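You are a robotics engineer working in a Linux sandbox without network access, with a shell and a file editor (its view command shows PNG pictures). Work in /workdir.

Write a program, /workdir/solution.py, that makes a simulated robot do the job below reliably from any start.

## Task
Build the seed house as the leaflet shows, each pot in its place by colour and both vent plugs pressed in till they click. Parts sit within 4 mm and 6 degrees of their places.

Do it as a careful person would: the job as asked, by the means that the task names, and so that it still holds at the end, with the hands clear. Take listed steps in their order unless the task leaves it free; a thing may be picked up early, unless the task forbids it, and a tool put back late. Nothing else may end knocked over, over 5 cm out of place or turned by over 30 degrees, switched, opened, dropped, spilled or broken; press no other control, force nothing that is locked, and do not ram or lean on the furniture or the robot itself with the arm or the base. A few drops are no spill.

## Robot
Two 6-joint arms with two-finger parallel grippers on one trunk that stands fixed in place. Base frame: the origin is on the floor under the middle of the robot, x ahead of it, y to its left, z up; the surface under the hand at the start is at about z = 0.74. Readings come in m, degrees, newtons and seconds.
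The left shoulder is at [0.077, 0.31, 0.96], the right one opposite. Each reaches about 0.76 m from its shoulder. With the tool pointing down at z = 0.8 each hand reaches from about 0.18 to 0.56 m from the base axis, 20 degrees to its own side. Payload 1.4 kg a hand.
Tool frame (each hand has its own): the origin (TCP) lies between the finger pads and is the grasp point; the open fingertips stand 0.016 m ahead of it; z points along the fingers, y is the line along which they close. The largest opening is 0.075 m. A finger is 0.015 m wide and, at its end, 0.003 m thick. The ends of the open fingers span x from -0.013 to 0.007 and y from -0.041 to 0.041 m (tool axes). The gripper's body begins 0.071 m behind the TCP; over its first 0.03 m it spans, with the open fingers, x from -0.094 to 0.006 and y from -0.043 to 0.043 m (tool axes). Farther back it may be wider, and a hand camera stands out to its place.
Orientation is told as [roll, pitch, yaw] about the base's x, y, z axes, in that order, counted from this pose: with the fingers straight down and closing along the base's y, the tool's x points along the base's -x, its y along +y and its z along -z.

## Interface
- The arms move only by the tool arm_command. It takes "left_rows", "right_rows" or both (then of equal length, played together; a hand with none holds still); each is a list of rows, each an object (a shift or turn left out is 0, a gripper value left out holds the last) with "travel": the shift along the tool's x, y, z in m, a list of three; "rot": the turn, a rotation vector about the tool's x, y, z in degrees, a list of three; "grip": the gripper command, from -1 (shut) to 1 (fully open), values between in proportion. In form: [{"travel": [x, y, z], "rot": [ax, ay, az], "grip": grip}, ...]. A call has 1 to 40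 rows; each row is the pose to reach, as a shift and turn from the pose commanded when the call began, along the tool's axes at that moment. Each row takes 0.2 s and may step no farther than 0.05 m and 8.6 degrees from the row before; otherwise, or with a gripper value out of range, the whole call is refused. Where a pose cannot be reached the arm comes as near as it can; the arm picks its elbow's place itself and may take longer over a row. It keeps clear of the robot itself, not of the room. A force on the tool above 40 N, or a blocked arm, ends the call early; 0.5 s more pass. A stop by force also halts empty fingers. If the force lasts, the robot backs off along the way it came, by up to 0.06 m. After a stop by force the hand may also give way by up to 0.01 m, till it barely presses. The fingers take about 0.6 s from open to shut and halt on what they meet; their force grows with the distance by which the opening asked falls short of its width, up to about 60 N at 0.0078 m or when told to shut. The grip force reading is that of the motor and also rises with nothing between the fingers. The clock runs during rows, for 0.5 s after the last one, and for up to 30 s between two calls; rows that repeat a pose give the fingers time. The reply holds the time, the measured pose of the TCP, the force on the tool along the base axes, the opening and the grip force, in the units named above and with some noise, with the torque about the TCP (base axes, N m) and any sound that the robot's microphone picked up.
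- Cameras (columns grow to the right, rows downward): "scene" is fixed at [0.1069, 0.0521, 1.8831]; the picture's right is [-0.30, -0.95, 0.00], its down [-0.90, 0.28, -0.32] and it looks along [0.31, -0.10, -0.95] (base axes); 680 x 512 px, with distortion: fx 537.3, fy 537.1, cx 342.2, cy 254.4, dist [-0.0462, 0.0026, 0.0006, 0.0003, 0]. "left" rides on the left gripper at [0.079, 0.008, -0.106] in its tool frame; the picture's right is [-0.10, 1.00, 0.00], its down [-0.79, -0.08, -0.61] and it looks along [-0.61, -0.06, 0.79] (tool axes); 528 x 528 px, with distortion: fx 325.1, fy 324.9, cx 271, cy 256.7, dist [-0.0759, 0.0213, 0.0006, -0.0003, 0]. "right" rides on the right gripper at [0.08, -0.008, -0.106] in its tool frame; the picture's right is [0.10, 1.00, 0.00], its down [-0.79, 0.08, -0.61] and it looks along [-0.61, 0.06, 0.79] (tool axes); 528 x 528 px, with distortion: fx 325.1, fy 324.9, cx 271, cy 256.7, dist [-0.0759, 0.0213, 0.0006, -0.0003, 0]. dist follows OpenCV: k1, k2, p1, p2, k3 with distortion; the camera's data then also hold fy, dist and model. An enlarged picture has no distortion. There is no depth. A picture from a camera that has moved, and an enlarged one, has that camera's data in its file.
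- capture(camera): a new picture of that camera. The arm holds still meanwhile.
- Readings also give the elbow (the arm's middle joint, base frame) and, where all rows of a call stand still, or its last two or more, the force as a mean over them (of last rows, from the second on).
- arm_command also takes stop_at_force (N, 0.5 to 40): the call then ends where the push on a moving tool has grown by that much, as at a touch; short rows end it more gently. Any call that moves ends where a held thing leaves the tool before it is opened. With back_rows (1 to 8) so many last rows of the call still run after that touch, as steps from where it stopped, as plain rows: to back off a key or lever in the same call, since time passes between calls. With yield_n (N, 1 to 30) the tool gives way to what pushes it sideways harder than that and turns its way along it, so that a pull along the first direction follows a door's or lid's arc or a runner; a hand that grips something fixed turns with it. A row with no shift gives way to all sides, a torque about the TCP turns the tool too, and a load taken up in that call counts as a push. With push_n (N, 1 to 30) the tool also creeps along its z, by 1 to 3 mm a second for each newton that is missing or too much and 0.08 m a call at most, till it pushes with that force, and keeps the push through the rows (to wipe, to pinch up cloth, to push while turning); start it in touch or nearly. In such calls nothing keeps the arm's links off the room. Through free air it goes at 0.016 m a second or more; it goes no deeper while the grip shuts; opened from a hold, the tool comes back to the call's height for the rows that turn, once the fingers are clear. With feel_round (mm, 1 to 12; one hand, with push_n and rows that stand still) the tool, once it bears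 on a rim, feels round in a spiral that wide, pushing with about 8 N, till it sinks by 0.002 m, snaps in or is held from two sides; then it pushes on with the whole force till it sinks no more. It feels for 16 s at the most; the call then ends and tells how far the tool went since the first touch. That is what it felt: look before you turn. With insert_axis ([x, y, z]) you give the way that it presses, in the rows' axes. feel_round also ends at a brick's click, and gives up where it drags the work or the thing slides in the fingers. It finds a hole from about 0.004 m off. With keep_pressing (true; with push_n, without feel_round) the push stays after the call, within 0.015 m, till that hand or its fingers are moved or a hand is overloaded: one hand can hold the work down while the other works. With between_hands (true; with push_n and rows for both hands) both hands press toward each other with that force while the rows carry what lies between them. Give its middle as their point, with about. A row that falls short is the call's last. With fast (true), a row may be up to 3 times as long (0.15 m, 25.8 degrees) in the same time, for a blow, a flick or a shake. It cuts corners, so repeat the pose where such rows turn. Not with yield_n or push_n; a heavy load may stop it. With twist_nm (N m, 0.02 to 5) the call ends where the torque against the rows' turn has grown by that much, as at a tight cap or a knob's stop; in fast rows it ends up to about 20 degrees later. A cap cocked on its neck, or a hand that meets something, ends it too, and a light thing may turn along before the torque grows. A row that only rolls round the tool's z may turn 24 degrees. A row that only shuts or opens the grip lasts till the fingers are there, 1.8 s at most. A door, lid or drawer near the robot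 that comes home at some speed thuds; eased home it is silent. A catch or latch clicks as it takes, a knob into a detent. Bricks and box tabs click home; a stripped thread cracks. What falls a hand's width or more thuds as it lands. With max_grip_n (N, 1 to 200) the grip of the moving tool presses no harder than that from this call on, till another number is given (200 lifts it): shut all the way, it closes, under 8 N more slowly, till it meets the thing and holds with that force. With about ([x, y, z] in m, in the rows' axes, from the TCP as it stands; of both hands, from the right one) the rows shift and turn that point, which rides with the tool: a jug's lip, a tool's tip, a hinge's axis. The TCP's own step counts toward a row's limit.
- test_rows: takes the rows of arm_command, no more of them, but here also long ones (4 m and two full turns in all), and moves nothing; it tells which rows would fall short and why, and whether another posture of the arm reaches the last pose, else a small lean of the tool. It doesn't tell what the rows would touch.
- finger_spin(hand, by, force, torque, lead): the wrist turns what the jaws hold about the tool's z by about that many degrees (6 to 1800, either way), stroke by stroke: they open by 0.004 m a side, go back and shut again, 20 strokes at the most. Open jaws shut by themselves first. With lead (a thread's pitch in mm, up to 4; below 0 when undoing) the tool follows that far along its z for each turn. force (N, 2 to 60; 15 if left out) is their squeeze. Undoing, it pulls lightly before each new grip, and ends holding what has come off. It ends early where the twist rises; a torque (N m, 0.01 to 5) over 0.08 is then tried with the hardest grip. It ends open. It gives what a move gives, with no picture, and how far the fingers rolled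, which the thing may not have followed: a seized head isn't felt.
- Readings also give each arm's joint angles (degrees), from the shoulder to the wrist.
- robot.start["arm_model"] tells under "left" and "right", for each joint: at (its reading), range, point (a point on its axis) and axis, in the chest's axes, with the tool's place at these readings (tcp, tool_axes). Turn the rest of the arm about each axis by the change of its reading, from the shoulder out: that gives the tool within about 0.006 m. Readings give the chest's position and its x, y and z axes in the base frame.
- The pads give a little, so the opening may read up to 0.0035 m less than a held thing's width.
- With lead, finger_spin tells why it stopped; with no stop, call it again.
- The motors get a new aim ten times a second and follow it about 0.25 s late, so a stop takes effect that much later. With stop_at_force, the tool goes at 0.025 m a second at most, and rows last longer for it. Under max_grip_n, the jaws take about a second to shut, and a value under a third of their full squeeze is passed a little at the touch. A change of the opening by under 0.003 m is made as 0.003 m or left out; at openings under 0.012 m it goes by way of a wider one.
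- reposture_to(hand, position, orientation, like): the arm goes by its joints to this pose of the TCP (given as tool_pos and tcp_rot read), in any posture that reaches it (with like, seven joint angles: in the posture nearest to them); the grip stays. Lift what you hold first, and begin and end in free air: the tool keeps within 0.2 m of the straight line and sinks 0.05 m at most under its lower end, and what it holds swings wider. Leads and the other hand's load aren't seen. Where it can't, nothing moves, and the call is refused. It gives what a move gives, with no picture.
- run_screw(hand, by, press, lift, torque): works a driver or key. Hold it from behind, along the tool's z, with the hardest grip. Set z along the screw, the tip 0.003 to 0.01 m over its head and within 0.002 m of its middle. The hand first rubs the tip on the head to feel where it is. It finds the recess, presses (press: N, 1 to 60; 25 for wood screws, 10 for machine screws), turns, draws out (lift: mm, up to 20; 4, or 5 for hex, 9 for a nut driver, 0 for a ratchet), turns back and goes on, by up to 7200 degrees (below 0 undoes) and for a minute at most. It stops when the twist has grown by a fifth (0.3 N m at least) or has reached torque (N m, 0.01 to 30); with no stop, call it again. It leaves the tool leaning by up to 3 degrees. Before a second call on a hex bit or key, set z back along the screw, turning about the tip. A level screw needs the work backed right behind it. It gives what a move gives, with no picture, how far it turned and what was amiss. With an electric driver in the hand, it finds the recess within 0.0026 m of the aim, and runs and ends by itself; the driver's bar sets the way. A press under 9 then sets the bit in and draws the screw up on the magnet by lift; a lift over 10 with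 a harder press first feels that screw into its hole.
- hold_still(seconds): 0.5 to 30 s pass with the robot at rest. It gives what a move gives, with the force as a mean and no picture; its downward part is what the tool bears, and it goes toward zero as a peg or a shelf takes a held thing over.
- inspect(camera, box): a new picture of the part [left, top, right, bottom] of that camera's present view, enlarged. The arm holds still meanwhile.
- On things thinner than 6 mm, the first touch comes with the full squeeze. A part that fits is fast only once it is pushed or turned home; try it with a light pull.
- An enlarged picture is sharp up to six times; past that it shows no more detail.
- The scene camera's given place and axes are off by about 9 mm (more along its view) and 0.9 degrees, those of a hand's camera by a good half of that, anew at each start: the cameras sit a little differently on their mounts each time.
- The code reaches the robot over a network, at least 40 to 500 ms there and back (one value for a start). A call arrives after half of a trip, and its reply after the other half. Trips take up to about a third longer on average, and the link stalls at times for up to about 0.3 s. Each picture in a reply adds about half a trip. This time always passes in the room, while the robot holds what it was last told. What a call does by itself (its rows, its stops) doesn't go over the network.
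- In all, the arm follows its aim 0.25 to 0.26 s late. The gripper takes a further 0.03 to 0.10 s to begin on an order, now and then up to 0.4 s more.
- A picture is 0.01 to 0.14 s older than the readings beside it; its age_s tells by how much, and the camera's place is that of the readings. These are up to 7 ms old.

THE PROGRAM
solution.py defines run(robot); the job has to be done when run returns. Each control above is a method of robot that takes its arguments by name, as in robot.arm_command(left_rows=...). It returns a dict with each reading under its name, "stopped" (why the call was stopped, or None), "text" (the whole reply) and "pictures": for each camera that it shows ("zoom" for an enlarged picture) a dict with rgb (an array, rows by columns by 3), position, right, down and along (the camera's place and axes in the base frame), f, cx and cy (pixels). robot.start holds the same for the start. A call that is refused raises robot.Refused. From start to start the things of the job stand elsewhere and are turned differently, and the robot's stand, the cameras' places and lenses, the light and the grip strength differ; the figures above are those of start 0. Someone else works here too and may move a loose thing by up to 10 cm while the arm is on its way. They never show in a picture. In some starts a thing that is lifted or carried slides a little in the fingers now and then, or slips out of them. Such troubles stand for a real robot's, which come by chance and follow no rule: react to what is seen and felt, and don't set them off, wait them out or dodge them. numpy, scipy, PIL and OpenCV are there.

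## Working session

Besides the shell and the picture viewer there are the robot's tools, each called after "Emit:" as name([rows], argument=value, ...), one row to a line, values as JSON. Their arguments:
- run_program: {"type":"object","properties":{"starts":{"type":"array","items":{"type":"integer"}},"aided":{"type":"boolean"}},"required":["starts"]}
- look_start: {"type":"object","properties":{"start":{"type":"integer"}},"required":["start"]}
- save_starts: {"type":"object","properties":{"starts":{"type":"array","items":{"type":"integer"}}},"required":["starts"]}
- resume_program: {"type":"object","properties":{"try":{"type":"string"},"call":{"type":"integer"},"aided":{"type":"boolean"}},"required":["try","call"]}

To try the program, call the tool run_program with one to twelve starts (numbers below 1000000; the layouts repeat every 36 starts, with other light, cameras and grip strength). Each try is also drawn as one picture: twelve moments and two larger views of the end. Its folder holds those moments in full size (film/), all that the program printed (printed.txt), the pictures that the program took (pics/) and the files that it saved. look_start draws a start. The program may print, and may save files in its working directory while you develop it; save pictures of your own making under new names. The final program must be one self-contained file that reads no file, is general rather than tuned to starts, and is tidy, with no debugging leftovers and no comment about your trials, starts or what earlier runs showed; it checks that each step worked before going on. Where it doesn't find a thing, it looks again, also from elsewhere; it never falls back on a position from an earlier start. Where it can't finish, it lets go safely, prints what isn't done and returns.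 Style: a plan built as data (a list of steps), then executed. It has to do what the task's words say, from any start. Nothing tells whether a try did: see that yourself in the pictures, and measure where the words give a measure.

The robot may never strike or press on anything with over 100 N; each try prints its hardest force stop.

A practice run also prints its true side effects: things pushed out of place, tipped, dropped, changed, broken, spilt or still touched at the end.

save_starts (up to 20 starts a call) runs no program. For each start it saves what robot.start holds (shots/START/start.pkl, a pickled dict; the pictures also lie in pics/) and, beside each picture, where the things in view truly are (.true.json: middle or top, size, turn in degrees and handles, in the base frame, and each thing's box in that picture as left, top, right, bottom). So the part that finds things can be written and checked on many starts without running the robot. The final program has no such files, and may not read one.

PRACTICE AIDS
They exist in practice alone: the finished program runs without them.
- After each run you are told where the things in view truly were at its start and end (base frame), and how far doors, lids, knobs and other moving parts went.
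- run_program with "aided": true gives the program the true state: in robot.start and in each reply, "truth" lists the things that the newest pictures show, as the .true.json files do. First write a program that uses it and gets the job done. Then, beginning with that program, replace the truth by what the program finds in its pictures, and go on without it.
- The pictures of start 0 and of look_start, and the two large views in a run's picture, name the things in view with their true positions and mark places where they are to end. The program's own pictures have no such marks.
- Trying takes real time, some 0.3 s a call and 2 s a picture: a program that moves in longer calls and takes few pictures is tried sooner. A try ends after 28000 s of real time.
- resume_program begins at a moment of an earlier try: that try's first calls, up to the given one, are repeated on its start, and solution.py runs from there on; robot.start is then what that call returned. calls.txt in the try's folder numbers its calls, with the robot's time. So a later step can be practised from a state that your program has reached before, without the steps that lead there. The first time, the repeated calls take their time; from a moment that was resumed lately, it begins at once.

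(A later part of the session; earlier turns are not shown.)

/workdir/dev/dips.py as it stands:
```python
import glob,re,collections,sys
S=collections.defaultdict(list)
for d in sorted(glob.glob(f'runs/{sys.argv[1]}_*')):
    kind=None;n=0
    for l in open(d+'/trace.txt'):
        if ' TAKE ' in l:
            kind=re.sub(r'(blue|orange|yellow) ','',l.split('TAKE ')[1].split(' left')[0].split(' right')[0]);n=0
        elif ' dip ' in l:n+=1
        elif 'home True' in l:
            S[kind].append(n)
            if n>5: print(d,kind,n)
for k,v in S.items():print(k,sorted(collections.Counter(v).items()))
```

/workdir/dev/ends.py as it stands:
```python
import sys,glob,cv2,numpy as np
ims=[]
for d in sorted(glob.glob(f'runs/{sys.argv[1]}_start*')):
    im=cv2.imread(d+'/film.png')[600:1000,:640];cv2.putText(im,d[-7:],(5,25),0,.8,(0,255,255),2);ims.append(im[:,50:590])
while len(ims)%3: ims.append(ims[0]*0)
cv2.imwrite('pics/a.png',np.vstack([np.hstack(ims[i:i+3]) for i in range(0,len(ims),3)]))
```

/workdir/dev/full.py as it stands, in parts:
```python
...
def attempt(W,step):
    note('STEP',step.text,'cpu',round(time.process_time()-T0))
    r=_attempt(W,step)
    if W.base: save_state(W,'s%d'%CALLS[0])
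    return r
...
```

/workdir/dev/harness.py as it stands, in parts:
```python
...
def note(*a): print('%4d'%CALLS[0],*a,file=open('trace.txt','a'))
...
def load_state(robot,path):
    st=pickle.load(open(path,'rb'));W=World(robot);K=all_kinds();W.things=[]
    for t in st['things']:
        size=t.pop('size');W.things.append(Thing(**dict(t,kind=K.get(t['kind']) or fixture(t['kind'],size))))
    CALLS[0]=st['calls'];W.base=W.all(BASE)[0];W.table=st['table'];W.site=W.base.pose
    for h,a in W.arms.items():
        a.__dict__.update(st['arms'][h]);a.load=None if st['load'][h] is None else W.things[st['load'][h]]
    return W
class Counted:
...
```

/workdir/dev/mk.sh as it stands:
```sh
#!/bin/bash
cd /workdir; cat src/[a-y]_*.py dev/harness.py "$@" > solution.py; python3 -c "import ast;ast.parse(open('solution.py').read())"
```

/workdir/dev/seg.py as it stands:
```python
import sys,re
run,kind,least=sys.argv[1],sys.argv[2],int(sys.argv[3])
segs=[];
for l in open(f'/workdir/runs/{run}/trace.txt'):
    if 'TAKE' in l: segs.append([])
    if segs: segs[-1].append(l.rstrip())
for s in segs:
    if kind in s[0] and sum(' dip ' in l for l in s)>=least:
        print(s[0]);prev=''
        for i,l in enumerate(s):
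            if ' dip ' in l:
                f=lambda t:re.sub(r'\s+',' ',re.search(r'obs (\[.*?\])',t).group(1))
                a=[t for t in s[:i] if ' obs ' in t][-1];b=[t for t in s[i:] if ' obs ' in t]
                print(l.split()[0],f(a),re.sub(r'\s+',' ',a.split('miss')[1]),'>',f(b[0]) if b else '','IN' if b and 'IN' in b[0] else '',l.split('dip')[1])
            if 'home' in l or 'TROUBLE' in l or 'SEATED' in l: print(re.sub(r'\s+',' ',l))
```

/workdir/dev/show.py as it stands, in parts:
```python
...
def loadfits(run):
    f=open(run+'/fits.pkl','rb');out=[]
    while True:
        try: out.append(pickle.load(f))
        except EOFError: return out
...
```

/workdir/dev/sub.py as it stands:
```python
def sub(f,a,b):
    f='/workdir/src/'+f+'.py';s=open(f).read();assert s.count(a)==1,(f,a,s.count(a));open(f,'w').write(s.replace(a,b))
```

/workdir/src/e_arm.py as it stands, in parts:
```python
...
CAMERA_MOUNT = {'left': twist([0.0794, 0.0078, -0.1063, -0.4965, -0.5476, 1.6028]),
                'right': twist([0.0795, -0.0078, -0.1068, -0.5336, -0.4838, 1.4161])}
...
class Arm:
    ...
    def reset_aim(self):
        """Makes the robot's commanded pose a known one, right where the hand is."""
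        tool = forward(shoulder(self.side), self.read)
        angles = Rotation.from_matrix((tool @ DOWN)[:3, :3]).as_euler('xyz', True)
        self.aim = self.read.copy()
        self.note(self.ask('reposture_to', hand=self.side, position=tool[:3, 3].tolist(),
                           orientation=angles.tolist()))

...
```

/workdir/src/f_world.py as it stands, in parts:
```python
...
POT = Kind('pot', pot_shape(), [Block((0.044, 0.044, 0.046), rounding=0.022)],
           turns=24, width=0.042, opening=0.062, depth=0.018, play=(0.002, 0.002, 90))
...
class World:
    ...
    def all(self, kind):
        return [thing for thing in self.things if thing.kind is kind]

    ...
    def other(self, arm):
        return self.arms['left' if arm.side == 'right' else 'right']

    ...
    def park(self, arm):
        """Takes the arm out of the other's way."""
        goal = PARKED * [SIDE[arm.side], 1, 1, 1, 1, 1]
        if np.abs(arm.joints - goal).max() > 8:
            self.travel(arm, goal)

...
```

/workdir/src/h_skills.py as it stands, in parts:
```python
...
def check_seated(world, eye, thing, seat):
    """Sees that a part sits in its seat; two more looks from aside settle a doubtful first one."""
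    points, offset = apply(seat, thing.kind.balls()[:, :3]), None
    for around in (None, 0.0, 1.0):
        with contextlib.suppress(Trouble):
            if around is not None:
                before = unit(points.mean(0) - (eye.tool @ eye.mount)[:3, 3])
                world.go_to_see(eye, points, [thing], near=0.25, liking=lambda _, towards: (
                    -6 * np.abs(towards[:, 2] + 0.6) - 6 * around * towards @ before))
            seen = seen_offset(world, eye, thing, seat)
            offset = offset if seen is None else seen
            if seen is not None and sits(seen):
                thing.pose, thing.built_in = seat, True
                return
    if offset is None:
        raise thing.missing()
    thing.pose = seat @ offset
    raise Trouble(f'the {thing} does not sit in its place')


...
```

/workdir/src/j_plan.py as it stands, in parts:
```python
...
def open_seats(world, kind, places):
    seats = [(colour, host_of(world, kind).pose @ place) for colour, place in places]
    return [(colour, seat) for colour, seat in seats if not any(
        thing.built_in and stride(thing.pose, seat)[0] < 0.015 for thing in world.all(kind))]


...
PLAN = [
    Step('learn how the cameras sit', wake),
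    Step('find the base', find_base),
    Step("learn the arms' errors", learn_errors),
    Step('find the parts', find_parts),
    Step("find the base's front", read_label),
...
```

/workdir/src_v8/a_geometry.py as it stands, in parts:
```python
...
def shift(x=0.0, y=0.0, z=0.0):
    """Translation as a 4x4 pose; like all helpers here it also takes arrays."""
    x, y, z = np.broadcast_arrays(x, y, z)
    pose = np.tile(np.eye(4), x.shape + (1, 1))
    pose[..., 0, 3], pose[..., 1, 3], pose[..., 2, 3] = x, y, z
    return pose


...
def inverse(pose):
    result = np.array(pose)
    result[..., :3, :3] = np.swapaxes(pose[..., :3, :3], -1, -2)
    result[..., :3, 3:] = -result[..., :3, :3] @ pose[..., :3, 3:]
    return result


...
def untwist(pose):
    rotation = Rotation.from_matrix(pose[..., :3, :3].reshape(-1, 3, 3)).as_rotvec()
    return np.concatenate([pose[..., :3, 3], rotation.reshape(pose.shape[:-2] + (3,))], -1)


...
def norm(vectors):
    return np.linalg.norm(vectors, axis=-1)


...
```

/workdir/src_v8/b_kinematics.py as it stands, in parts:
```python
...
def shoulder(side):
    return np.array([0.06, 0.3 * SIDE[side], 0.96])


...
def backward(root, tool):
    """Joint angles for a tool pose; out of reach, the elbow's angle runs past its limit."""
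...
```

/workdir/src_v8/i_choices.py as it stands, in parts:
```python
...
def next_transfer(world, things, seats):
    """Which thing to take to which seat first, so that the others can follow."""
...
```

```bash
cd /workdir; cp -r src src_v9; python3 dev/dips.py 055; python3 dev/ends.py 055; grep -v "stops so far\| fit \|STATE\|  obs\|   dip" runs/055_start160/trace.txt | cut -c1-150 | sed -n 6,24p; grep -v "stops so far\|STATE" runs/055_start179/trace.txt | grep -B5 -A8 "TROUBLE" | cut -c1-150;  grep -v "stops so far\|STATE\| fit " runs/055_start170/trace.txt | grep -B62 -A22 "TROUBLE the short pane does not go" | cut -c1-150
```

```text
runs/055_start170 short pane 11
runs/055_start172 post 7
pot [(1, 70), (2, 2)]
post [(1, 34), (2, 7), (3, 4), (4, 1), (5, 1), (7, 1)]
long pane [(1, 19), (2, 5)]
short pane [(1, 19), (2, 3), (4, 1), (5, 1), (11, 1)]
roof [(1, 10), (2, 2)]
plug [(1, 21), (2, 3)]
  54 STEP set the base within reach cpu 21
  54 SLIDE left [ 0.5  -0.01] -15.0 [ 0.35 -0.04] 0.0 lean 15.0
  59   closed 0.0281 off [ 0.9  0.  -1.7  0.1 -0.2  0.1]
  61   let go [3.7 1.  3.9] [-1.3  1.3  0.8  0.2 -1.5 -0.4]
  64   slid [5.  2.2 0.  0.  0.  1.4]
  64 STEP set the back row of pots cpu 50
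  64 TAKE blue pot left cost 0.08 lean 0 [0.29 0.14] -> [ 0.29 -0.01  0.75]
  68   closed 0.0422 off [ 3.1 -1.8  2.7 -0.1 -0.6  0.2]
  78    home True [-1.3 -0.8  1.   0.2  0.3 -0.3]
  78   let go [-0.8 -0.4  4.9] [ 0.4  0.9  1.1 -1.4 -0.1  0.3]
  81   SEATED blue pot [-1.1 -0.3  1.  -0.7 -0.6 -0. ]
  81 TAKE orange pot left cost 0.09 lean 0 [0.41 0.18] -> [ 0.35 -0.01  0.75]
  85   closed 0.0424 off [ 1.5 -0.8  2.2 -0.1 -0.3 -0.1]
  96    home True [-0.5  0.9 -0.3 -0.1  0.4  0.2]
  96   let go [-0.1 -0.7  3.4] [ 0.1  1.   0.5 -0.7 -0.1  0.4]
  99   SEATED orange pot [ 0.1  0.8 -0.5 -0.6  0.1 -0. ]
  99 TAKE yellow pot left cost 0.10 lean 0 [0.46 0.26] -> [ 0.42 -0.    0.75]
 103   closed 0.0422 off [ 1.5  0.   2.6  0.1 -0.2  0. ]
 113    home True [-0.5  0.4 -0.4 -0.1  0.1  0.1]
 419 STEP put the roof on cpu 135
 419 TAKE roof left cost 0.23 lean 40 [0.56 0.44] -> [ 0.35 -0.04  0.86]
 422       fit roof 0.9 235 [-4.4 -3.9 -2.2  1.  -0.5 -0.1] #252
 424       fit roof 0.46 232 [ 7.   1.5 -0.9 -1.7  0.3 -0.1] #253
 426       fit roof 0.34 246 [ 14.1 -21.7   2.2  -1.   -1.2  -0.5] #254
 426   TROUBLE the roof is not where it was
 430       fit roof 0.85 330 [-4.4  6.7  2.2  0.3 -0.3 -0.7] #255
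 430   FOUND roof [0.556, 0.439, 0.739] 1.0
 430 TAKE roof left cost 0.48 lean 25 [0.56 0.44] -> [ 0.35 -0.04  0.86]
 432       fit roof 0.86 260 [-0.1  0.1  0.3  0.5  0.   0.1] #256
 434   closed 0.0536 off [-0.  -0.   0.2 -0.1 -0.  -0.3]
 436       fit roof 0.69 211 [-0.2 -1.  -0.7  0.4 -0.4  0.5] #257
 440       fit ? 0.66 654 [ 2.2  0.8  0.3 -0.1 -0.   0.2] #258
 440       fit roof 0.92 605 [-0.8  2.9 -0.1  0.2 -0.  -0.3] #259
 307   closed 0.0023 off [ 0.8  0.   2.2 -0.  -0.4 -0.4]
 313    obs [-3.8  0.8 12.9  0.7  1.1  0.4] new [ 1.1 -0.8 -2.7] miss [-2.6  3.8  1.7] 
 325    obs [ 2.4 -0.9 10.9 -0.9 -0.5 -0.2] new [ 0.1 -0.   1.9] miss [ 0.6  1.  -0.7] 
 331    obs [-0.2  0.   4.4 -0.4  0.4  0.1] new [-0.3 -0.1 -0.6] miss [-0.3  1.   0.4] 
 332    dip [-3.8 -2.7 -1.2]
 335    obs [-1.7  0.4 -9.4  1.1  1.3  0.1] new [-0.3 -0.4  0.1] miss [-0.3 -1.6  0.4] IN
 336    home True [ 0.6 -0.6 -0.8  0.3 -0.1 -0.1]
 336   let go [3.2 3.9 3.3] [-0.1  0.6  1.3 -1.   0.3  0.4]
 339   SEATED long pane [ 0.2  1.7 -4.4  2.3 -0.   0.2]
 339 TAKE long pane right cost 0.05 lean 15 [ 0.41 -0.21] -> [0.26 0.04 0.77]
 346   closed 0.0023 off [ 1.7  0.   2.5  0.2 -0.6 -0.2]
 352    obs [-6.9  0.4 14.3 -0.5  1.   0.6] new [-5.5  0.9 -3.2] miss [-4.8  3.   2.6] 
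 359    obs [ 1.2 -1.3  8.  -0.9 -1.1  0. ] new [-0.7 -0.7  0.4] miss [-0.2 -0.5  0.1] 
 360    dip [-2.4 -3.7 -2. ]
 363    obs [-2.   0.7 -9.9  0.5  1.3 -0.1] new [-0.1 -0.1 -0.1] miss [ 0.1 -0.9 -0.3] IN
 364    home True [0.6 0.7 0.4 0.2 0.2 0.2]
 364   let go [0.3 1.3 5. ] [-0.2  0.7  1.4 -1.3  0.4 -0.2]
 367   SEATED long pane [ 0.2 -0.5 -1.2 -0.2 -0.1  0.3]
 367 STEP slide the short panes in cpu 127
 367 TAKE short pane right cost 0.05 lean 15 [ 0.42 -0.18] -> [ 0.34 -0.07  0.77]
 372   closed 0.002 off [ 2.   0.   2.7 -0.1 -0.6  0. ]
 378    obs [-3.4  2.4 19.3 -0.6  0.5 -1.6] new [-1.4  0.9  0.3] miss [-3.5 -0.6 -4.5] 
 385    obs [ 0.8  0.   6.3  0.4 -0.5 -0.1] new [ 1.  -0.7  0.2] miss [-0.2 -1.3 -0.2] 
 392    obs [ 2.7  1.5  6.4  0.7 -0.8 -0.2] new [-0.   0.2  0.4] miss [ 0.7  0.8 -0.4] 
 393    dip [-2.9 -2.3  4.6]
 396    obs [ 3.8  1.1  2.8 -0.  -0.9 -0.3] new [ 0.2 -0.   1.1] miss [ 1.6  1.  -0.8] 
 401    obs [ 4.8  0.8  7.6  0.9 -1.4  0.1] new [ 0.1  0.1 -0.4] miss [ 1.7 -0.4  0.2] 
 407    obs [ 0.7  0.6  5.8  1.1 -0.6  0. ] new [-0.2  0.4  0.1] miss [-0.2 -0.3  0.1] 
 408    dip [-4.1 -2.  -1.4]
 411    obs [-1.1 -0.8 -8.4 -0.5  1.4  1.4] new [-0.3 -0.3  0. ] miss [0.4 1.  3.9] 
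 417    obs [-1.3 -0.9  5.4  0.7 -0.6 -0.7] new [0.1 0.4 0.3] miss [-1.2 -2.4 -2. ] 
 424    obs [ 2.6  0.9  6.4  1.1 -1.5  0.1] new [-0.  -0.1 -0.1] miss [ 0.7 -0.1  0.2] 
 425    dip [-3.2 -1.6  3.1]
 428    obs [ 3.2 -0.1  2.8  0.5 -1.6 -0.1] new [0.3 0.3 1.1] miss [ 1.3 -0.8 -0.2] 
 434    obs [ 3.2  0.3  4.7  0.6 -0.6  0.1] new [-0.1 -0.6 -0.9] miss [ 1.1 -0.5  0.3] 
 435    dip [-4.3 -2.3  4.9]
 438    obs [ 5.1  0.9  4.   0.5 -0.8 -0.4] new [0.3 0.2 1.6] miss [ 2.1  0.4 -1.1] 
 444    obs [ 1.9  1.6  6.4  1.1 -0.8  0.5] new [-0.3  0.4 -1.3] miss [0.3 1.  1.5] 
 454    obs [-0.1  0.7  6.4  1.  -0.3 -0. ] new [ 0.5 -0.5 -0.5] miss [-0.7 -0.3 -0. ] 
 455    dip [-2.8 -2.1 -0.8]
 458    obs [ -1.2  -0.9 -10.6  -0.7   1.9   1.4] new [-0.4  0.   0.1] miss [0.5 1.4 3.9] 
 463    obs [ 1.2 -1.3  5.8  0.8 -1.  -0.7] new [ 0.2 -0.1  0.2] miss [-0.  -3.2 -2. ] 
 470    obs [ 2.2  0.5  5.5  0.9 -0.8 -0. ] new [-0.3  0.3  0. ] miss [ 0.6 -0.5 -0.1] 
 471    dip [-3.5 -2.   3.6]
 474    obs [ 4.1  0.5  3.9  0.5 -1.  -0.2] new [0.6 0.2 1.2] miss [ 1.7 -0.1 -0.7] 
 480    obs [ 3.4  1.3  6.5  1.  -1.1  0.3] new [-0.2 -0.6 -1.5] miss [1.1 0.5 0.7] 
 485    obs [ 1.   1.5  6.7  1.  -0.6  0. ] new [-0.2 -0.   0.5] miss [-0.2  0.7  0.1] 
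 486    dip [-5.2 -3.2  3.4]
 489    obs [ 3.9  1.7  4.1  0.5 -0.7 -0.7] new [0.5 0.2 0.8] miss [ 1.6  1.5 -1.9] 
 496    obs [ 0.2  1.1  6.2  1.1 -0.8  0.7] new [ 0.2 -0.4 -0.9] miss [-0.5  0.2  1.9] 
 500    obs [ 1.3  0.3  5.8  1.  -1.   0.2] new [-0.3  0.1 -0.1] miss [ 0.1 -0.8  0.4] 
 501    dip [-1.  -0.2  6.4]
 504    obs [ 4.1  0.7  2.8  0.4 -1.4 -0.3] new [0.3 0.3 0.2] miss [ 1.7  0.3 -0.9] 
 510    obs [ 5.5  0.9  5.7  0.6 -0.6  0.4] new [ 0.  -0.3 -0.3] miss [2.2 0.1 1.1] 
 515    obs [ 4.   0.4  5.7  0.5 -0.4  0.1] new [ 0.3 -0.1 -0.1] miss [ 1.4 -0.6  0.2] 
 516    dip [-6.3 -3.4  5. ]
 519    obs [ 6.6  0.6  3.4  0.1 -0.8 -0.4] new [ 0.5 -0.1  0.7] miss [ 3.   0.2 -1. ] 
 525    obs [ 1.3  2.3  5.9  1.2 -0.5  0.5] new [-0.4  0.1 -0.8] miss [0.1 2.  1.4] 
 530    obs [-0.3  1.1  5.7  1.  -0.2  0.2] new [ 0.   0.1 -0.2] miss [-0.7  0.4  0.4] 
 531    dip [-4.1 -3.2 -2.5]
 534    obs [ -5.1   1.4 -16.2  -1.1   2.6  -0.2] new [-0.3 -0.5 -0.3] miss [-0.7  6.  -0.5] 
 540    obs [ 2.4 -2.1  6.3  1.1 -0.7 -0.6] new [ 0.5  0.5 -0.8] miss [ 0.6 -4.3 -1.5] 
 541   TROUBLE the short pane does not go in
 549    obs [-1.  -0.3 16.7 -0.4  0.5 -1.6] new [-0.6  0.6 -1.1] miss [-2.1 -3.8 -4.5] 
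 554    obs [ 0.7  0.8  7.   0.5 -1.  -0. ] new [0.7 0.1 0.9] miss [-0.3 -0.3 -0.1] 
 555    dip [-1.8 -1.3  0.4]
 558    obs [-2.6  0.3 -8.2 -0.9  1.   0.3] new [-0.1  0.2 -0.2] miss [-0.4  2.3  0.7] IN
 559    home True [-1.2  4.3  1.9  0.8  0.7 -0.2]
 559   let go [0.  2.1 4.6] [-0.2  0.7  1.6 -1.5 -0.5 -0.7]
 562   SEATED short pane [ 0.5  0.8  3.9 -0.8  0.6  0. ]
 562 TAKE short pane left cost 0.13 lean 35 [ 0.43 -0.14] -> [0.33 0.14 0.77]
 567   closed 0.002 off [-0.9  0.  -0.3  0.1  0.   0.1]
 573    obs [-2.7 -0.5 20.2  0.6  0.2 -1. ] new [ 1.2 -2.9  0.8] miss [-3.5  3.9 -2.7] 
 580    obs [ 0.4 -0.9  5.1 -0.4 -0.2 -0.2] new [ 0.4 -0.3  0. ] miss [-0.4  0.  -0.6] 
 581    dip [-1.3 -0.6  0.5]
 584    obs [-1.8  0.6 -8.5  1.1  1.9  0. ] new [ 0.1 -0.1  0.2] miss [ 0.2 -1.5  0.1] IN
 585    home True [-0.6 -0.4  1.3 -0.1  0.2  0.1]
 585   let go [-2.   0.6  7.2] [ 0.1  1.2  1.1 -1.5  0.6  0.5]
 588   SEATED short pane [ 0.5 -0.4  4.5  0.9 -0.7 -0.4]
 589   ! arm_command None ['right hand out of reach, approached as far as the arm can: row 10 (row 10: the arm would meet the other arm; short by 0.01
 590   TROUBLE the right arm fell short: out of reach
 591   ! arm_command None ['right hand out of reach, approached as far as the arm can: row 1 (row 1: the arm would meet the other arm; short by 0.011 
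 592   TROUBLE the right arm fell short: out of reach
 592   TROUBLE the short pane does not sit in its place
 594 TAKE short pane left cost 0.38 lean 5 [0.33 0.14] -> [0.33 0.14 0.77]
```

View /workdir/pics/a.png

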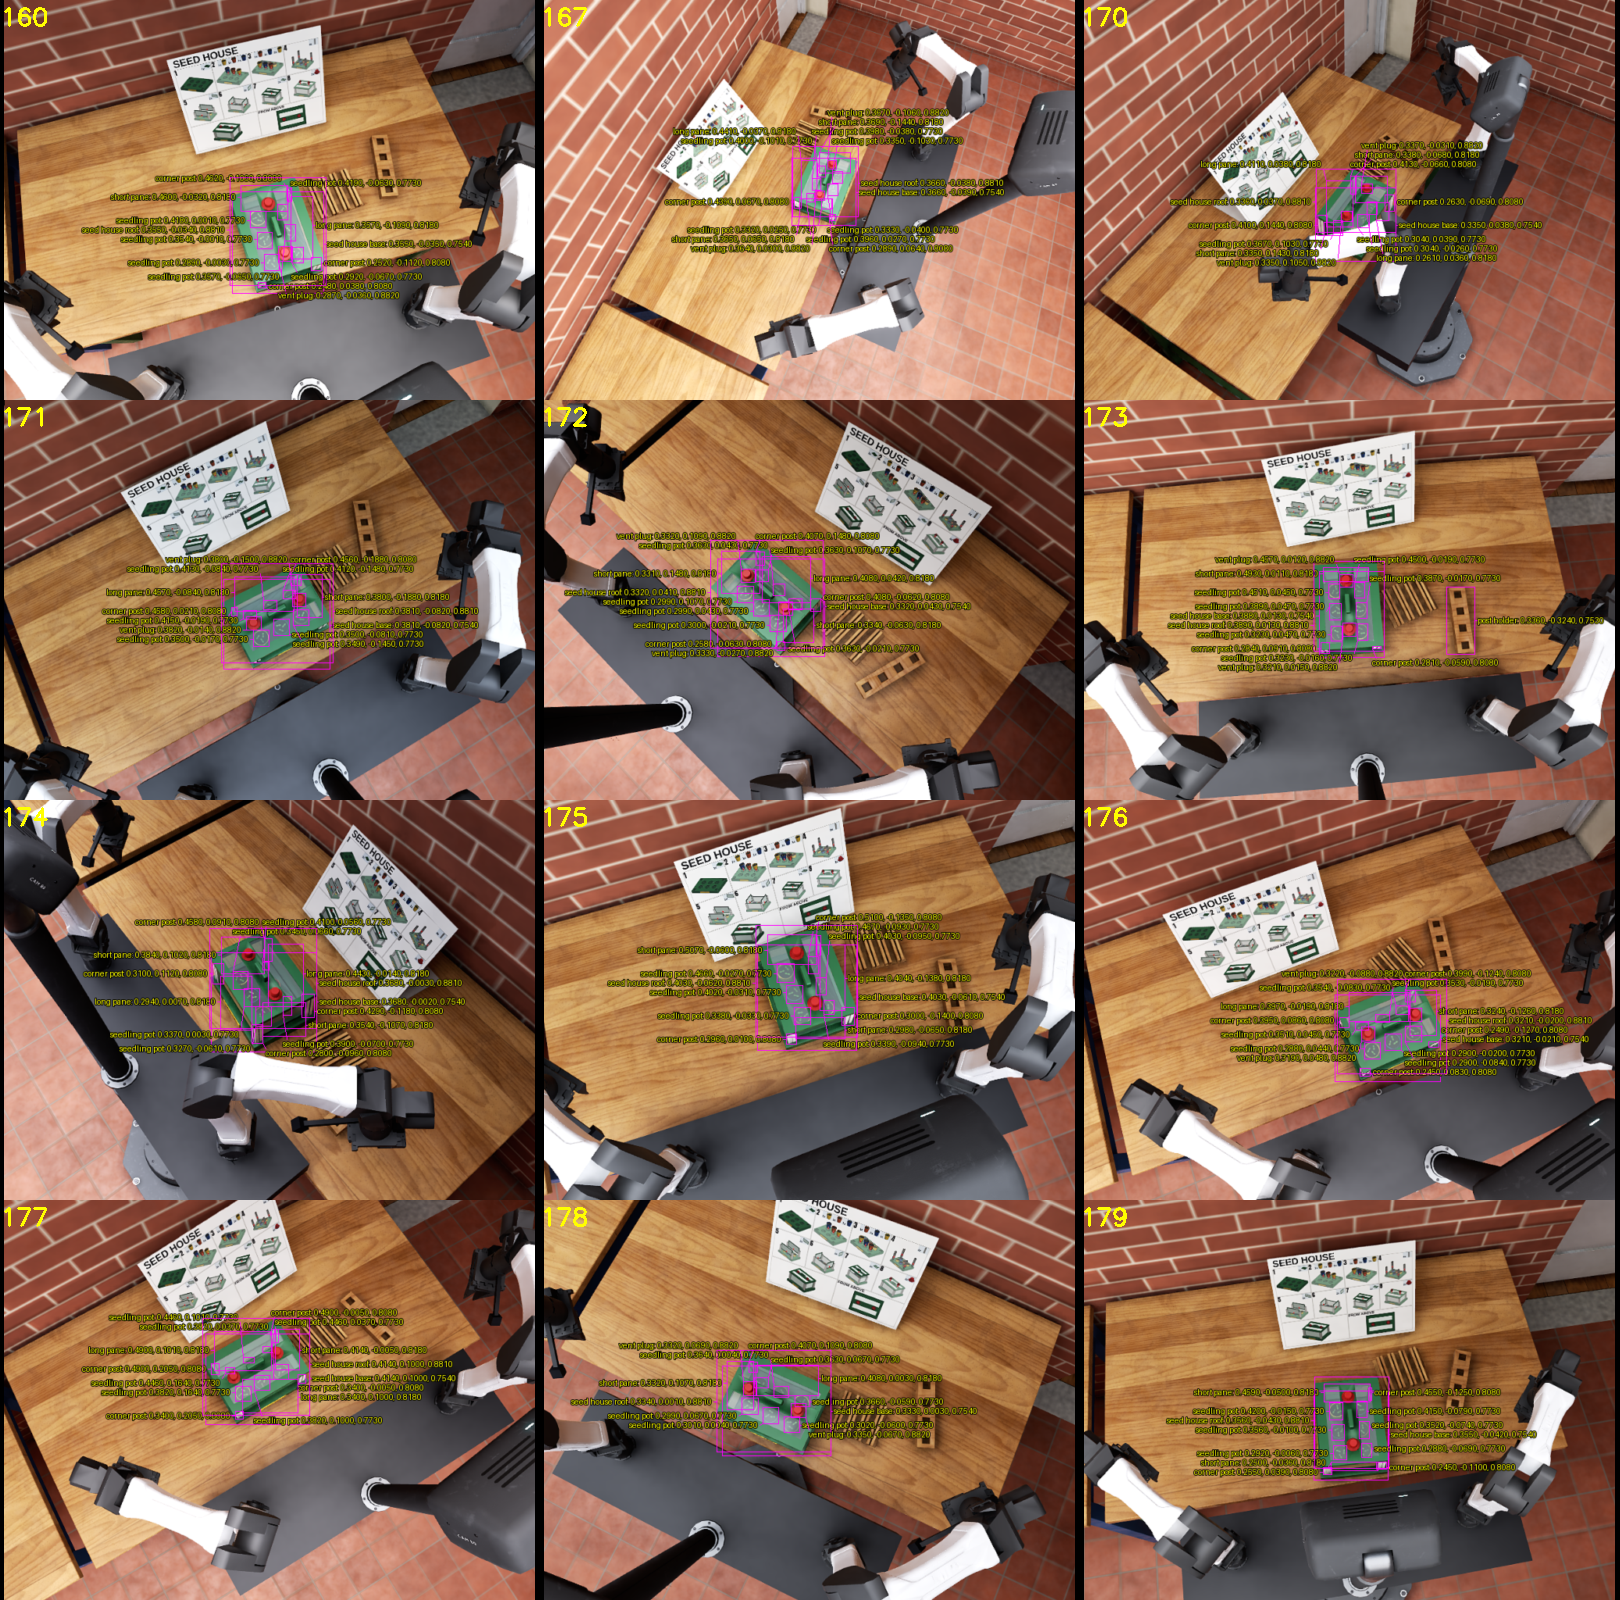

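```bash
cd /workdir; python3 dev/show.py runs/055_start179 252 253 254; grep -v "stops so far\|STATE\| fit " runs/055_start170/trace.txt | awk '$1>=588 && $1<640' | cut -c1-250; grep -v "stops so far\|STATE\| fit " runs/055_start172/trace.txt | grep -A40 "STEP stand the posts" | cut -c1-130 | head -5;  python3 dev/seg.py runs/055_start172 post 5 | cut -c1-130
```

```text
 588   SEATED short pane [ 0.5 -0.4  4.5  0.9 -0.7 -0.4]
 589   ! arm_command None ['right hand out of reach, approached as far as the arm can: row 10 (row 10: the arm would meet the other arm; short by 0.018 m and 2.0 degrees)']
 590   TROUBLE the right arm fell short: out of reach
 591   ! arm_command None ['right hand out of reach, approached as far as the arm can: row 1 (row 1: the arm would meet the other arm; short by 0.011 m and 1.0 degrees)']
 592   TROUBLE the right arm fell short: out of reach
 592   TROUBLE the short pane does not sit in its place
 594 TAKE short pane left cost 0.38 lean 5 [0.33 0.14] -> [0.33 0.14 0.77]
 599   closed 0.002 off [ 2.7  0.   3.7  0.3 -0.9 -0.2]
 605    obs [-1.7 -1.8 15.8  0.3  0.9 -0.6] new [ 0.8 -4.9 -2.3] miss [-2.8  0.3 -1.5] 
 611    obs [ 1.1  0.7  4.6 -0.3 -0.5  0.1] new [ 0.3  0.8 -0.4] miss [-0.1  1.9  0.3] 
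 616    obs [ 1.7 -0.5  6.8 -0.8 -1.   0.1] new [-0.1  0.2 -0.2] miss [0.  0.5 0.2] 
 617    dip [-1.3 -0.1  0.6]
 620    obs [-2.1  0.4 -7.   0.5  1.4 -0.3] new [-0.2  0.1  0.5] miss [-0.1 -0.9 -0.8] IN
 621    home True [-1.3 -0.1  2.3  0.1  0.5 -0.1]
 621   let go [ 1.5 -0.6  5.7] [-0.1  0.9  1.5 -1.8  0.7 -0.5]
 624   SEATED short pane [ 0.5 -0.8  4.   0.9 -1.5 -0.7]
 624 STEP put the roof on cpu 190
 624 TAKE roof left cost 0.04 lean 10 [0.43 0.48] -> [0.33 0.04 0.86]
 629   closed 0.0136 off [ 2.7  0.   2.8  0.2 -0.4 -0.1]
 635    obs [ 0.2 -2.8 12.2 -1.4  0.4 -0.2] new [ 2.4 -0.3 -3.4] miss [-1.8 -4.8 -0.6] 
 180 STEP stand the posts in their sockets cpu 85
 180 TAKE post right cost 0.14 lean 35 [ 0.33 -0.32] -> [0.41 0.15 0.75]
 185   closed 0.0195 off [-3.   0.   2.7  0.   0.8 -0.3]
 189    obs [ 6.8 -0.2 18.5  0.  -0.4 -0.4] new [0.1 0.2 0.2] miss [11.2 -4.5 -0.2] 
 194    obs [-0.4  1.   6.4  0.7  0.5  0. ] new [0.1 0.2 0.1] miss [ 1.2 -0.5  0. ] Traceback (most recent call last):
  File "/workdir/dev/seg.py", line 4, in <module>
    for l in open(f'/workdir/runs/{run}/trace.txt'):
             ~~~~^^^^^^^^^^^^^^^^^^^^^^^^^^^^^^^^^^
FileNotFoundError: [Errno 2] No such file or directory: '/workdir/runs/runs/055_start172/trace.txt'
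```

View /workdir/pics/a.png

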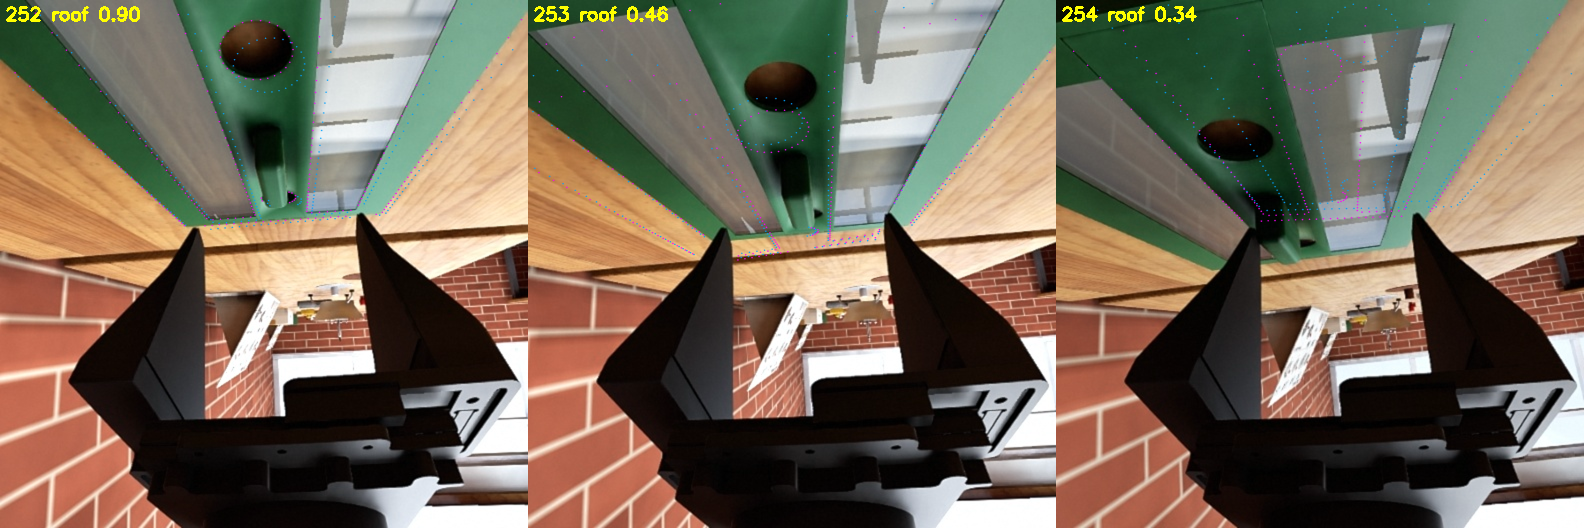

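```bash
cd /workdir; ls runs/055_start179/pics | wc -l; sed -n 418,432p runs/055_start179/calls.txt; python3 - <<'E'
import sys,glob,json
sys.argv=['x'];__name__='x'
exec(open('/workdir/dev/show.py').read())
np.set_printoptions(precision=1,suppress=True,linewidth=170)
run='runs/055_start179'
F=loadfits(run)
js=sorted(glob.glob(run+'/pics/*.json'))
T=[]
for j in js:
    d=json.load(open(j))
    if 'position' in d:
        P=shift(*d['position']);P[:3,:3]=np.array([d['right'],d['down'],d['along']]).T;T.append((j,P))
print(len(T),js[-3:])
mm=lambda T:untwist(T)*np.r_[[1000]*3,[57.3]*3]
for i in (252,253,254,255,256):
    P=F[i]['pics'][0]['pose']
    j,Q=min(T,key=lambda t:norm((t[1]-P)[:3,3]))
    print(i,j,P[:3,3]*1000,Q[:3,3]*1000,backward(shoulder('left'),P@inverse(CAMERA_MOUNT['left'])),backward(shoulder('left'),Q@inverse(CAMERA_MOUNT['left'])),F[i]['guess'][:3,3]*1000,F[i]['fit'][:3,3]*1000)
E
```

```text
412
418 815.4 s arm_command
419 815.6 s capture
420 822.6 s arm_command
421 827.4 s arm_command
422 827.6 s capture
423 830.0 s arm_command
424 830.3 s capture
425 833.3 s arm_command
426 833.5 s capture
427 835.9 s hold_still
428 837.1 s hold_still
429 841.5 s arm_command
430 841.7 s capture
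431 848.8 s arm_command
432 849.0 s capture
206 ['runs/055_start179/pics/576_zoom.json', 'runs/055_start179/pics/591_right.json', 'runs/055_start179/pics/592_zoom.json']
252 runs/055_start179/pics/467_left.json [551.3 273.9 843.4] [558.7 278.4 842.8] [  3.2  59.9  55.2  60.   40.3 -82.5] [  4.1  69.9  36.4  74.2  38.8 -83.3] [560.6 440.3 740. ] [564.3 435.7 737.8]
253 runs/055_start179/pics/469_left.json [547.1 271.  817.8] [554.8 272.9 818.9] [  2.8  65.1  51.1  63.   40.9 -82.7] [  3.3  77.2  27.5  79.8  39.5 -83.4] [564.3 435.7 737.8] [563.1 442.8 737. ]
254 runs/055_start179/pics/467_left.json [559.  277.1 850.5] [558.7 278.4 842.8] [  3.5  56.7  59.7  53.6  40.3 -81.8] [  4.1  69.9  36.4  74.2  38.8 -83.3] [563.1 442.8 737. ] [585.3 456.  739.6]
255 runs/055_start179/pics/475_left.json [ 320.6  419.9 1260.7] [ 345.5  421.3 1255.9] [ 51.7   3.1  80.8  77.9 -40.7 -79.5] [ 48.1   6.1  80.1  78.9 -40.9 -85.1] [563.1 442.8 737. ] [556.2 438.7 739.1]
256 runs/055_start179/pics/477_left.json [415.6 453.2 875.8] [431.5 445.5 877. ] [17.7 42.7 85.  27.4 -9.  19.2] [16.6 50.3 72.4 38.4 -9.1 17. ] [556.2 438.7 739.1] [556.1 438.5 739.4]
```

```bash
cd /workdir; python3 - <<'E'
import json,glob,numpy as np
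np.set_printoptions(precision=1,suppress=True,linewidth=170)
for n in (467,469,471):
    for j in glob.glob(f'runs/055_start179/pics/{n}_*.json'):
        d=json.load(open(j));print(j,np.array(d['position'])*1000,np.array(d['along'])*100,{k:v for k,v in d.items() if 'age' in k})
E
grep -v "STATE" runs/055_start179/trace.txt | awk '$1>=419 && $1<=428' | cut -c1-250; python3 dev/seg.py 055_start172 post 5 | cut -c1-130
```

```text
runs/055_start179/pics/467_left.json [558.7 278.4 842.8] [  5.9  96.8 -24.2] {'age_s': 0.086}
runs/055_start179/pics/469_left.json [554.8 272.9 818.9] [  5.5  96.9 -23.9] {'age_s': 0.101}
runs/055_start179/pics/471_left.json [562.3 281.  843.5] [  7.9  96.9 -23.3] {'age_s': 0.079}
 419       fit ? 0.73 395 [-1.1  4.1 -0.8  0.2  0.3  0.1] #250
 419       fit short pane 0.78 196 [ 0.  -0.4 -0.2 -0.2 -0.5 -0.1] #251
 419   SEATED short pane [ 0.  -0.4 -0.2 -0.2 -0.5 -0.1]
 419 STEP put the roof on cpu 135
 419 TAKE roof left cost 0.23 lean 40 [0.56 0.44] -> [ 0.35 -0.04  0.86]
 422       fit roof 0.9 235 [-4.4 -3.9 -2.2  1.  -0.5 -0.1] #252
 424       fit roof 0.46 232 [ 7.   1.5 -0.9 -1.7  0.3 -0.1] #253
 426       fit roof 0.34 246 [ 14.1 -21.7   2.2  -1.   -1.2  -0.5] #254
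 426   TROUBLE the roof is not where it was
 180 TAKE post right cost 0.14 lean 35 [ 0.33 -0.32] -> [0.41 0.15 0.75]
200 [-1.2 1.2 7.1 0.5 1.1 -0.2]  [ 0.6 -0.5 -0.2] > [-0.6 -0.1 -0.5 0.2 0.4 -0.3]   [-7.9 -8.3  0.9]
211 [-2. 2. 8.5 0.8 0.7 0.2]  [0.1 0. 0.1] > [ 0.9 0.6 -1.6 0. -1.3 0.1]   [-12.8 -12.3   0.4]
225 [-0.8 1.2 4.9 0.4 1.9 0.2]  [0.4 0.1 0.2] > [-0.4 0.5 -0.9 0.1 0.8 0. ]   [-5.3 -5.3  1.8]
238 [-2.5 0.9 5. -0.4 0.6 -0.4]  [-1.3 -0.3 -0.3] > [-0.1 0.5 0.6 -1.1 0.2 -0.4]   [-5.4 -6.2  2.5]
265 [-1.2 0.3 4.3 0.6 0.2 0.5]  [-0.2 -0.7 0.4] > [-1.5 -0.5 -0.4 0.1 0.2 0.4]   [-4.3 -5.   2.3]
295 [-0.7 0.9 7.8 0.7 0.2 0.7]  [ 1.2 -0.9 0.5] > [ 0.8 0.5 -0.2 0.3 -0.4 0.7]   [0.6 0.4 3.1]
306 [-0.4 1.7 4.6 0.5 0. -0.2]  [ 0.8 0.6 -0.1] > [ 0.3 0.5 -12.2 -0.5 -1.1 -0. ] IN  [-7.9 -7.9 -1.7]
 308 home True [-0.7 0.4 2.6 -0.1 0.1 -0.1]
 311 SEATED post [0.3 0.6 1.1 0.2 1. 0.3]
```

```bash
cd /workdir; grep -v "stops so far\|STATE" runs/034_start47/trace.txt | awk '$1>=735 && $1<=760' | cut -c1-330; grep -v "stops so far\|STATE" runs/039_start101/trace.txt | awk '$1>=412 && $1<=430' | cut -c1-250; grep -il "leaves\|left the\|slip" runs/*/trace.txt; cat runs/0[3-5]*/trace.txt | grep "  ! " | grep -v "stops so far" | sed -E 's/^ *[0-9]+//; s/[0-9.]+/N/g' | cut -c1-170 | sort | uniq -c | sort -rn | head -20
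```

```text
 735       fit base 0.81 142 [-2.4 -5.2 -1.8 -0.2 -0.2  0.8] #404
 735       fit short pane 0.87 310 [-0.3 -0.1 -0.4 -0.1  0.1  0. ] #405
 735       fit post 0.92 358 [-0.1 -0.4  0.7  0.1  1.9 -0. ] #406
 735       fit post 0.84 304 [ 0.3 -0.2  0.5  0.2  0.2  0.6] #407
 735    obs [ 1.5 -1.6  6.4 -1.1 -0.5  0. ] new [-0.3 -0.1 -0.4] miss [ 0.3 -0.8  0.1] 
 736    dip [-2.9, 3.9, -1.0]
 739       fit base 0.85 130 [-2.4 -5.3 -1.8 -0.1 -0.2  0.8] #408
 739       fit short pane 0.82 279 [ 0.3  0.   0.7  0.1  0.  -0. ] #409
 739       fit post 0.91 338 [-0.1 -0.4  0.7  0.1  1.7  0. ] #410
 739       fit post 0.82 302 [ 0.3 -0.2  0.5  0.2 -0.1  0.6] #411
 739    obs [-0.7  0.5 -7.   0.4  0.8  0. ] new [0.3 0.  0.7] miss [ 0.1 -1.1  0.1] IN
 740    home True [-1.5 -0.8  1.4  0.3  0.2 -0.2]
 740   let go [0.5, 0.5, 5.5] [-0.1  0.9  1.4 -1.6  0.5  0. ]
 743       fit base 0.9 77 [-2.3 -5.2 -1.  -0.1 -0.1  0.8] #412
 743       fit short pane 0.93 68 [-0.  -2.1 -4.6 -1.7 -0.1  0.5] #413
 743   SEATED short pane [-0.  -2.1 -4.6 -1.7 -0.1  0.5]
 743 STEP put the roof on cpu 122
 743 TAKE roof left cost 0.05 lean 15 [0.53 0.54] -> [0.37 0.1  0.86]
 746       fit roof 0.26 224 [ 4.4 -9.8 -0.1 -0.1 -0.2 -3.5] #414
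 746   TROUBLE the roof is not where it was
 750       fit roof 0.48 386 [ 25.2 -13.3   2.1  -0.1   0.3  -3.6] #415
 750       fit ? 0.93 386 [-0.2 -2.9  3.4 -0.3  0.2  0.3] #416
 750   FOUND roof [0.513, 0.599, 0.74] 0.0
 750 TAKE roof left cost 0.31 lean 50 [0.51 0.6 ] -> [0.37 0.1  0.86]
 752       fit roof 0.76 256 [-1.2 -0.5  1.2 -0.9 -0.   0.1] #417
 754   closed 0.0136 off [ 0.6 -0.   0.9  0.3  0.1 -0.3]
 756       fit roof 0.79 202 [-0.7  0.5  0.9 -0.2  0.1 -0.1] #418
 760       fit base 0.73 294 [-0.9 -1.4  0.5  0.1  0.1  0.1] #419
 760       fit roof 0.91 587 [-0.9 -0.3  0.1  0.5 -0.7  0.1] #420
 760    obs [ 2.9  2.6 12.6  1.4 -1.6  0.5] new [-0.9 -0.3  0.1] miss [3.9 5.5 1. ] 
 413       fit roof 0.9 204 [-1.7 -0.6 -0.1  0.1 -0.1 -0.1] #250
 415   closed 0.0136 off [ 0.2  0.   2.4 -0.2 -0.1  0.2]
 417       fit roof 0.73 150 [ 1.1 -0.2 -0.4  0.3  0.1 -0.2] #251
 418   ! arm_command stopped in row 7 (left hand): the held thing left the tool; the commanded pose is now the measured one ['stopped in row 7 (left hand): the held thing left the tool; the commanded pose is now the measured one']
 419   TROUBLE the left arm fell short: stopped in row 7 (left hand): the held thing left the tool; the commanded pose is now the measured one
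 420   let go [-0.6, -0.4, 0.5] [-0. -0.  0.  0.  0. -0.]
 425       fit roof 0.37 319 [21.7 -7.9  0.8 -0.1  0.   6.7] #252
 425       fit ? 0.82 364 [ 1.  -0.2  0.7 -0.1  0.   1.7] #253
 425   FOUND roof [0.445, 0.373, 0.74] 0.0
 425 TAKE roof left cost 0.09 lean 15 [0.44 0.37] -> [0.39 0.01 0.86]
 427       fit roof 0.92 202 [-2.   3.3 -1.2  0.6 -0.7 -0.1] #254
 429   closed 0.0136 off [ 1.6  0.   2.3 -0.2 -0.4  0.2]
runs/039_start101/trace.txt
    116    ! arm_command None ['heard: snap']
      5    ! arm_command None ['right hand out of reach, approached as far as the arm can: row N (row N: joint N at its end (N is at the shoulder); short by N m and N degrees)']
      5    ! arm_command None ["right hand out of reach, approached as far as the arm can: row N (row N: the arm would meet the robot's body; short by N m and N degrees)"]
      5    ! arm_command None ["left hand out of reach, approached as far as the arm can: row N (row N: the arm would meet the robot's body; short by N m and N degrees)"]
      3    ! arm_command None ['right hand out of reach, approached as far as the arm can: row N (row N: the arm would meet the other arm; short by N m and N degrees)']
      1    ! arm_command stopped in row N (left hand): the held thing left the tool; the commanded pose is now the measured one ['stopped in row N (left hand): the held thing lef
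      1    ! arm_command None ['left hand out of reach, approached as far as the arm can: row N (row N: the arm would meet the other arm; short by N m and N degrees)']
```

```bash
cd /workdir; cat > /tmp/e.py <<'E'
exec(open('dev/sub.py').read())
sub('h_skills','''            if around is not None:
                before =''','''            if around is not None:
                world.park(world.other(eye))
                before =''')
E
python3 /tmp/e.py; cat > dev/t57.py <<'E'
def run(robot):
    R=Counted(robot);R.start=robot.start|robot.hold_still(seconds=0.5)
    W=load_state(R,'/workdir/runs/050_start160/s64.pkl')
    seats=[s for c,s in open_seats(W,POT,PLAN[6].places) if c=='blue']
    t=next_transfer(W,[p for p in W.all(POT) if p.colour=='blue'],seats)
    a=t.arm;a.note(R.start);a.reset_aim()
    a.load,a.in_hand,a.taken_from=t.thing,inverse(t.grip),t.thing.pose
    for step in PLAN[6:9]: attempt(W,step)
E
dev/mk.sh dev/full.py dev/t57.py; sed -n 64,74p runs/050_start160/calls.txt
```

```text
64 201.5 s capture
65 221.0 s arm_command
66 221.4 s capture
67 225.3 s arm_command
68 227.5 s arm_command
69 230.1 s arm_command
70 230.6 s capture
71 234.7 s arm_command
72 235.2 s capture
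73 237.9 s hold_still
74 239.4 s hold_still
```

Emit:
resume_program(try="050_start160", call=71)

```text
start 160: the program ran to its end; ended at 747 s after 208 calls; force stops 0; side effects: none; picture: runs/056_start160/film.png
truly, at the start (base frame, m): seed house base middle [0.5, -0.011, 0.754], turned -15.0 degrees; seedling pot middle [0.294, 0.136, 0.763], turned -155.0 degrees; seedling pot middle [0.496, 0.171, 0.763], turned -48.0 degrees; seedling pot middle [0.323, 0.288, 0.763], turned -165.0 degrees; seedling pot middle [0.466, 0.258, 0.763], turned 53.0 degrees; seedling pot middle [0.393, 0.256, 0.763], turned 98.0 degrees; seedling pot middle [0.412, 0.176, 0.763], turned 149.0 degrees; corner post middle [0.51, -0.414, 0.808], turned -102.0 degrees; corner post middle [0.561, -0.425, 0.808], turned -102.0 degrees; corner post middle [0.459, -0.403, 0.808], turned -102.0 degrees; corner post middle [0.409, -0.392, 0.808], turned -102.0 degrees; long pane middle [0.445, -0.288, 0.796], turned 4.0 degrees; long pane middle [0.442, -0.252, 0.796], turned 4.0 degrees; short pane middle [0.439, -0.216, 0.796], turned 4.0 degrees; short pane middle [0.437, -0.18, 0.796], turned 4.0 degrees; seed house roof middle [0.437, 0.436, 0.758], turned -3.0 degrees
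truly, at the end (base frame, m): seed house base middle [0.352, -0.042, 0.754], turned 1.0 degrees; seedling pot middle [0.287, -0.01, 0.773], turned -123.0 degrees; seedling pot middle [0.417, -0.071, 0.773], turned -76.0 degrees; seedling pot middle [0.289, -0.074, 0.773], turned 91.0 degrees; seedling pot middle [0.414, -0.007, 0.773], turned 69.0 degrees; seedling pot middle [0.352, -0.072, 0.773], turned -36.0 degrees; seedling pot middle [0.351, -0.008, 0.773], turned -180.0 degrees; corner post middle [0.245, 0.031, 0.808], turned 1.0 degrees; corner post middle [0.249, -0.119, 0.808], turned -89.0 degrees; corner post middle [0.459, -0.113, 0.808], turned -89.0 degrees; corner post middle [0.456, 0.036, 0.808], turned -89.0 degrees; long pane middle [0.445, -0.288, 0.796], turned 4.0 degrees; long pane middle [0.442, -0.252, 0.796], turned 4.0 degrees; short pane middle [0.439, -0.216, 0.796], turned 4.0 degrees; short pane middle [0.437, -0.18, 0.796], turned 4.0 degrees; seed house roof middle [0.437, 0.436, 0.758], turned -3.0 degrees
set the back row of pots: the base is not where it was
```

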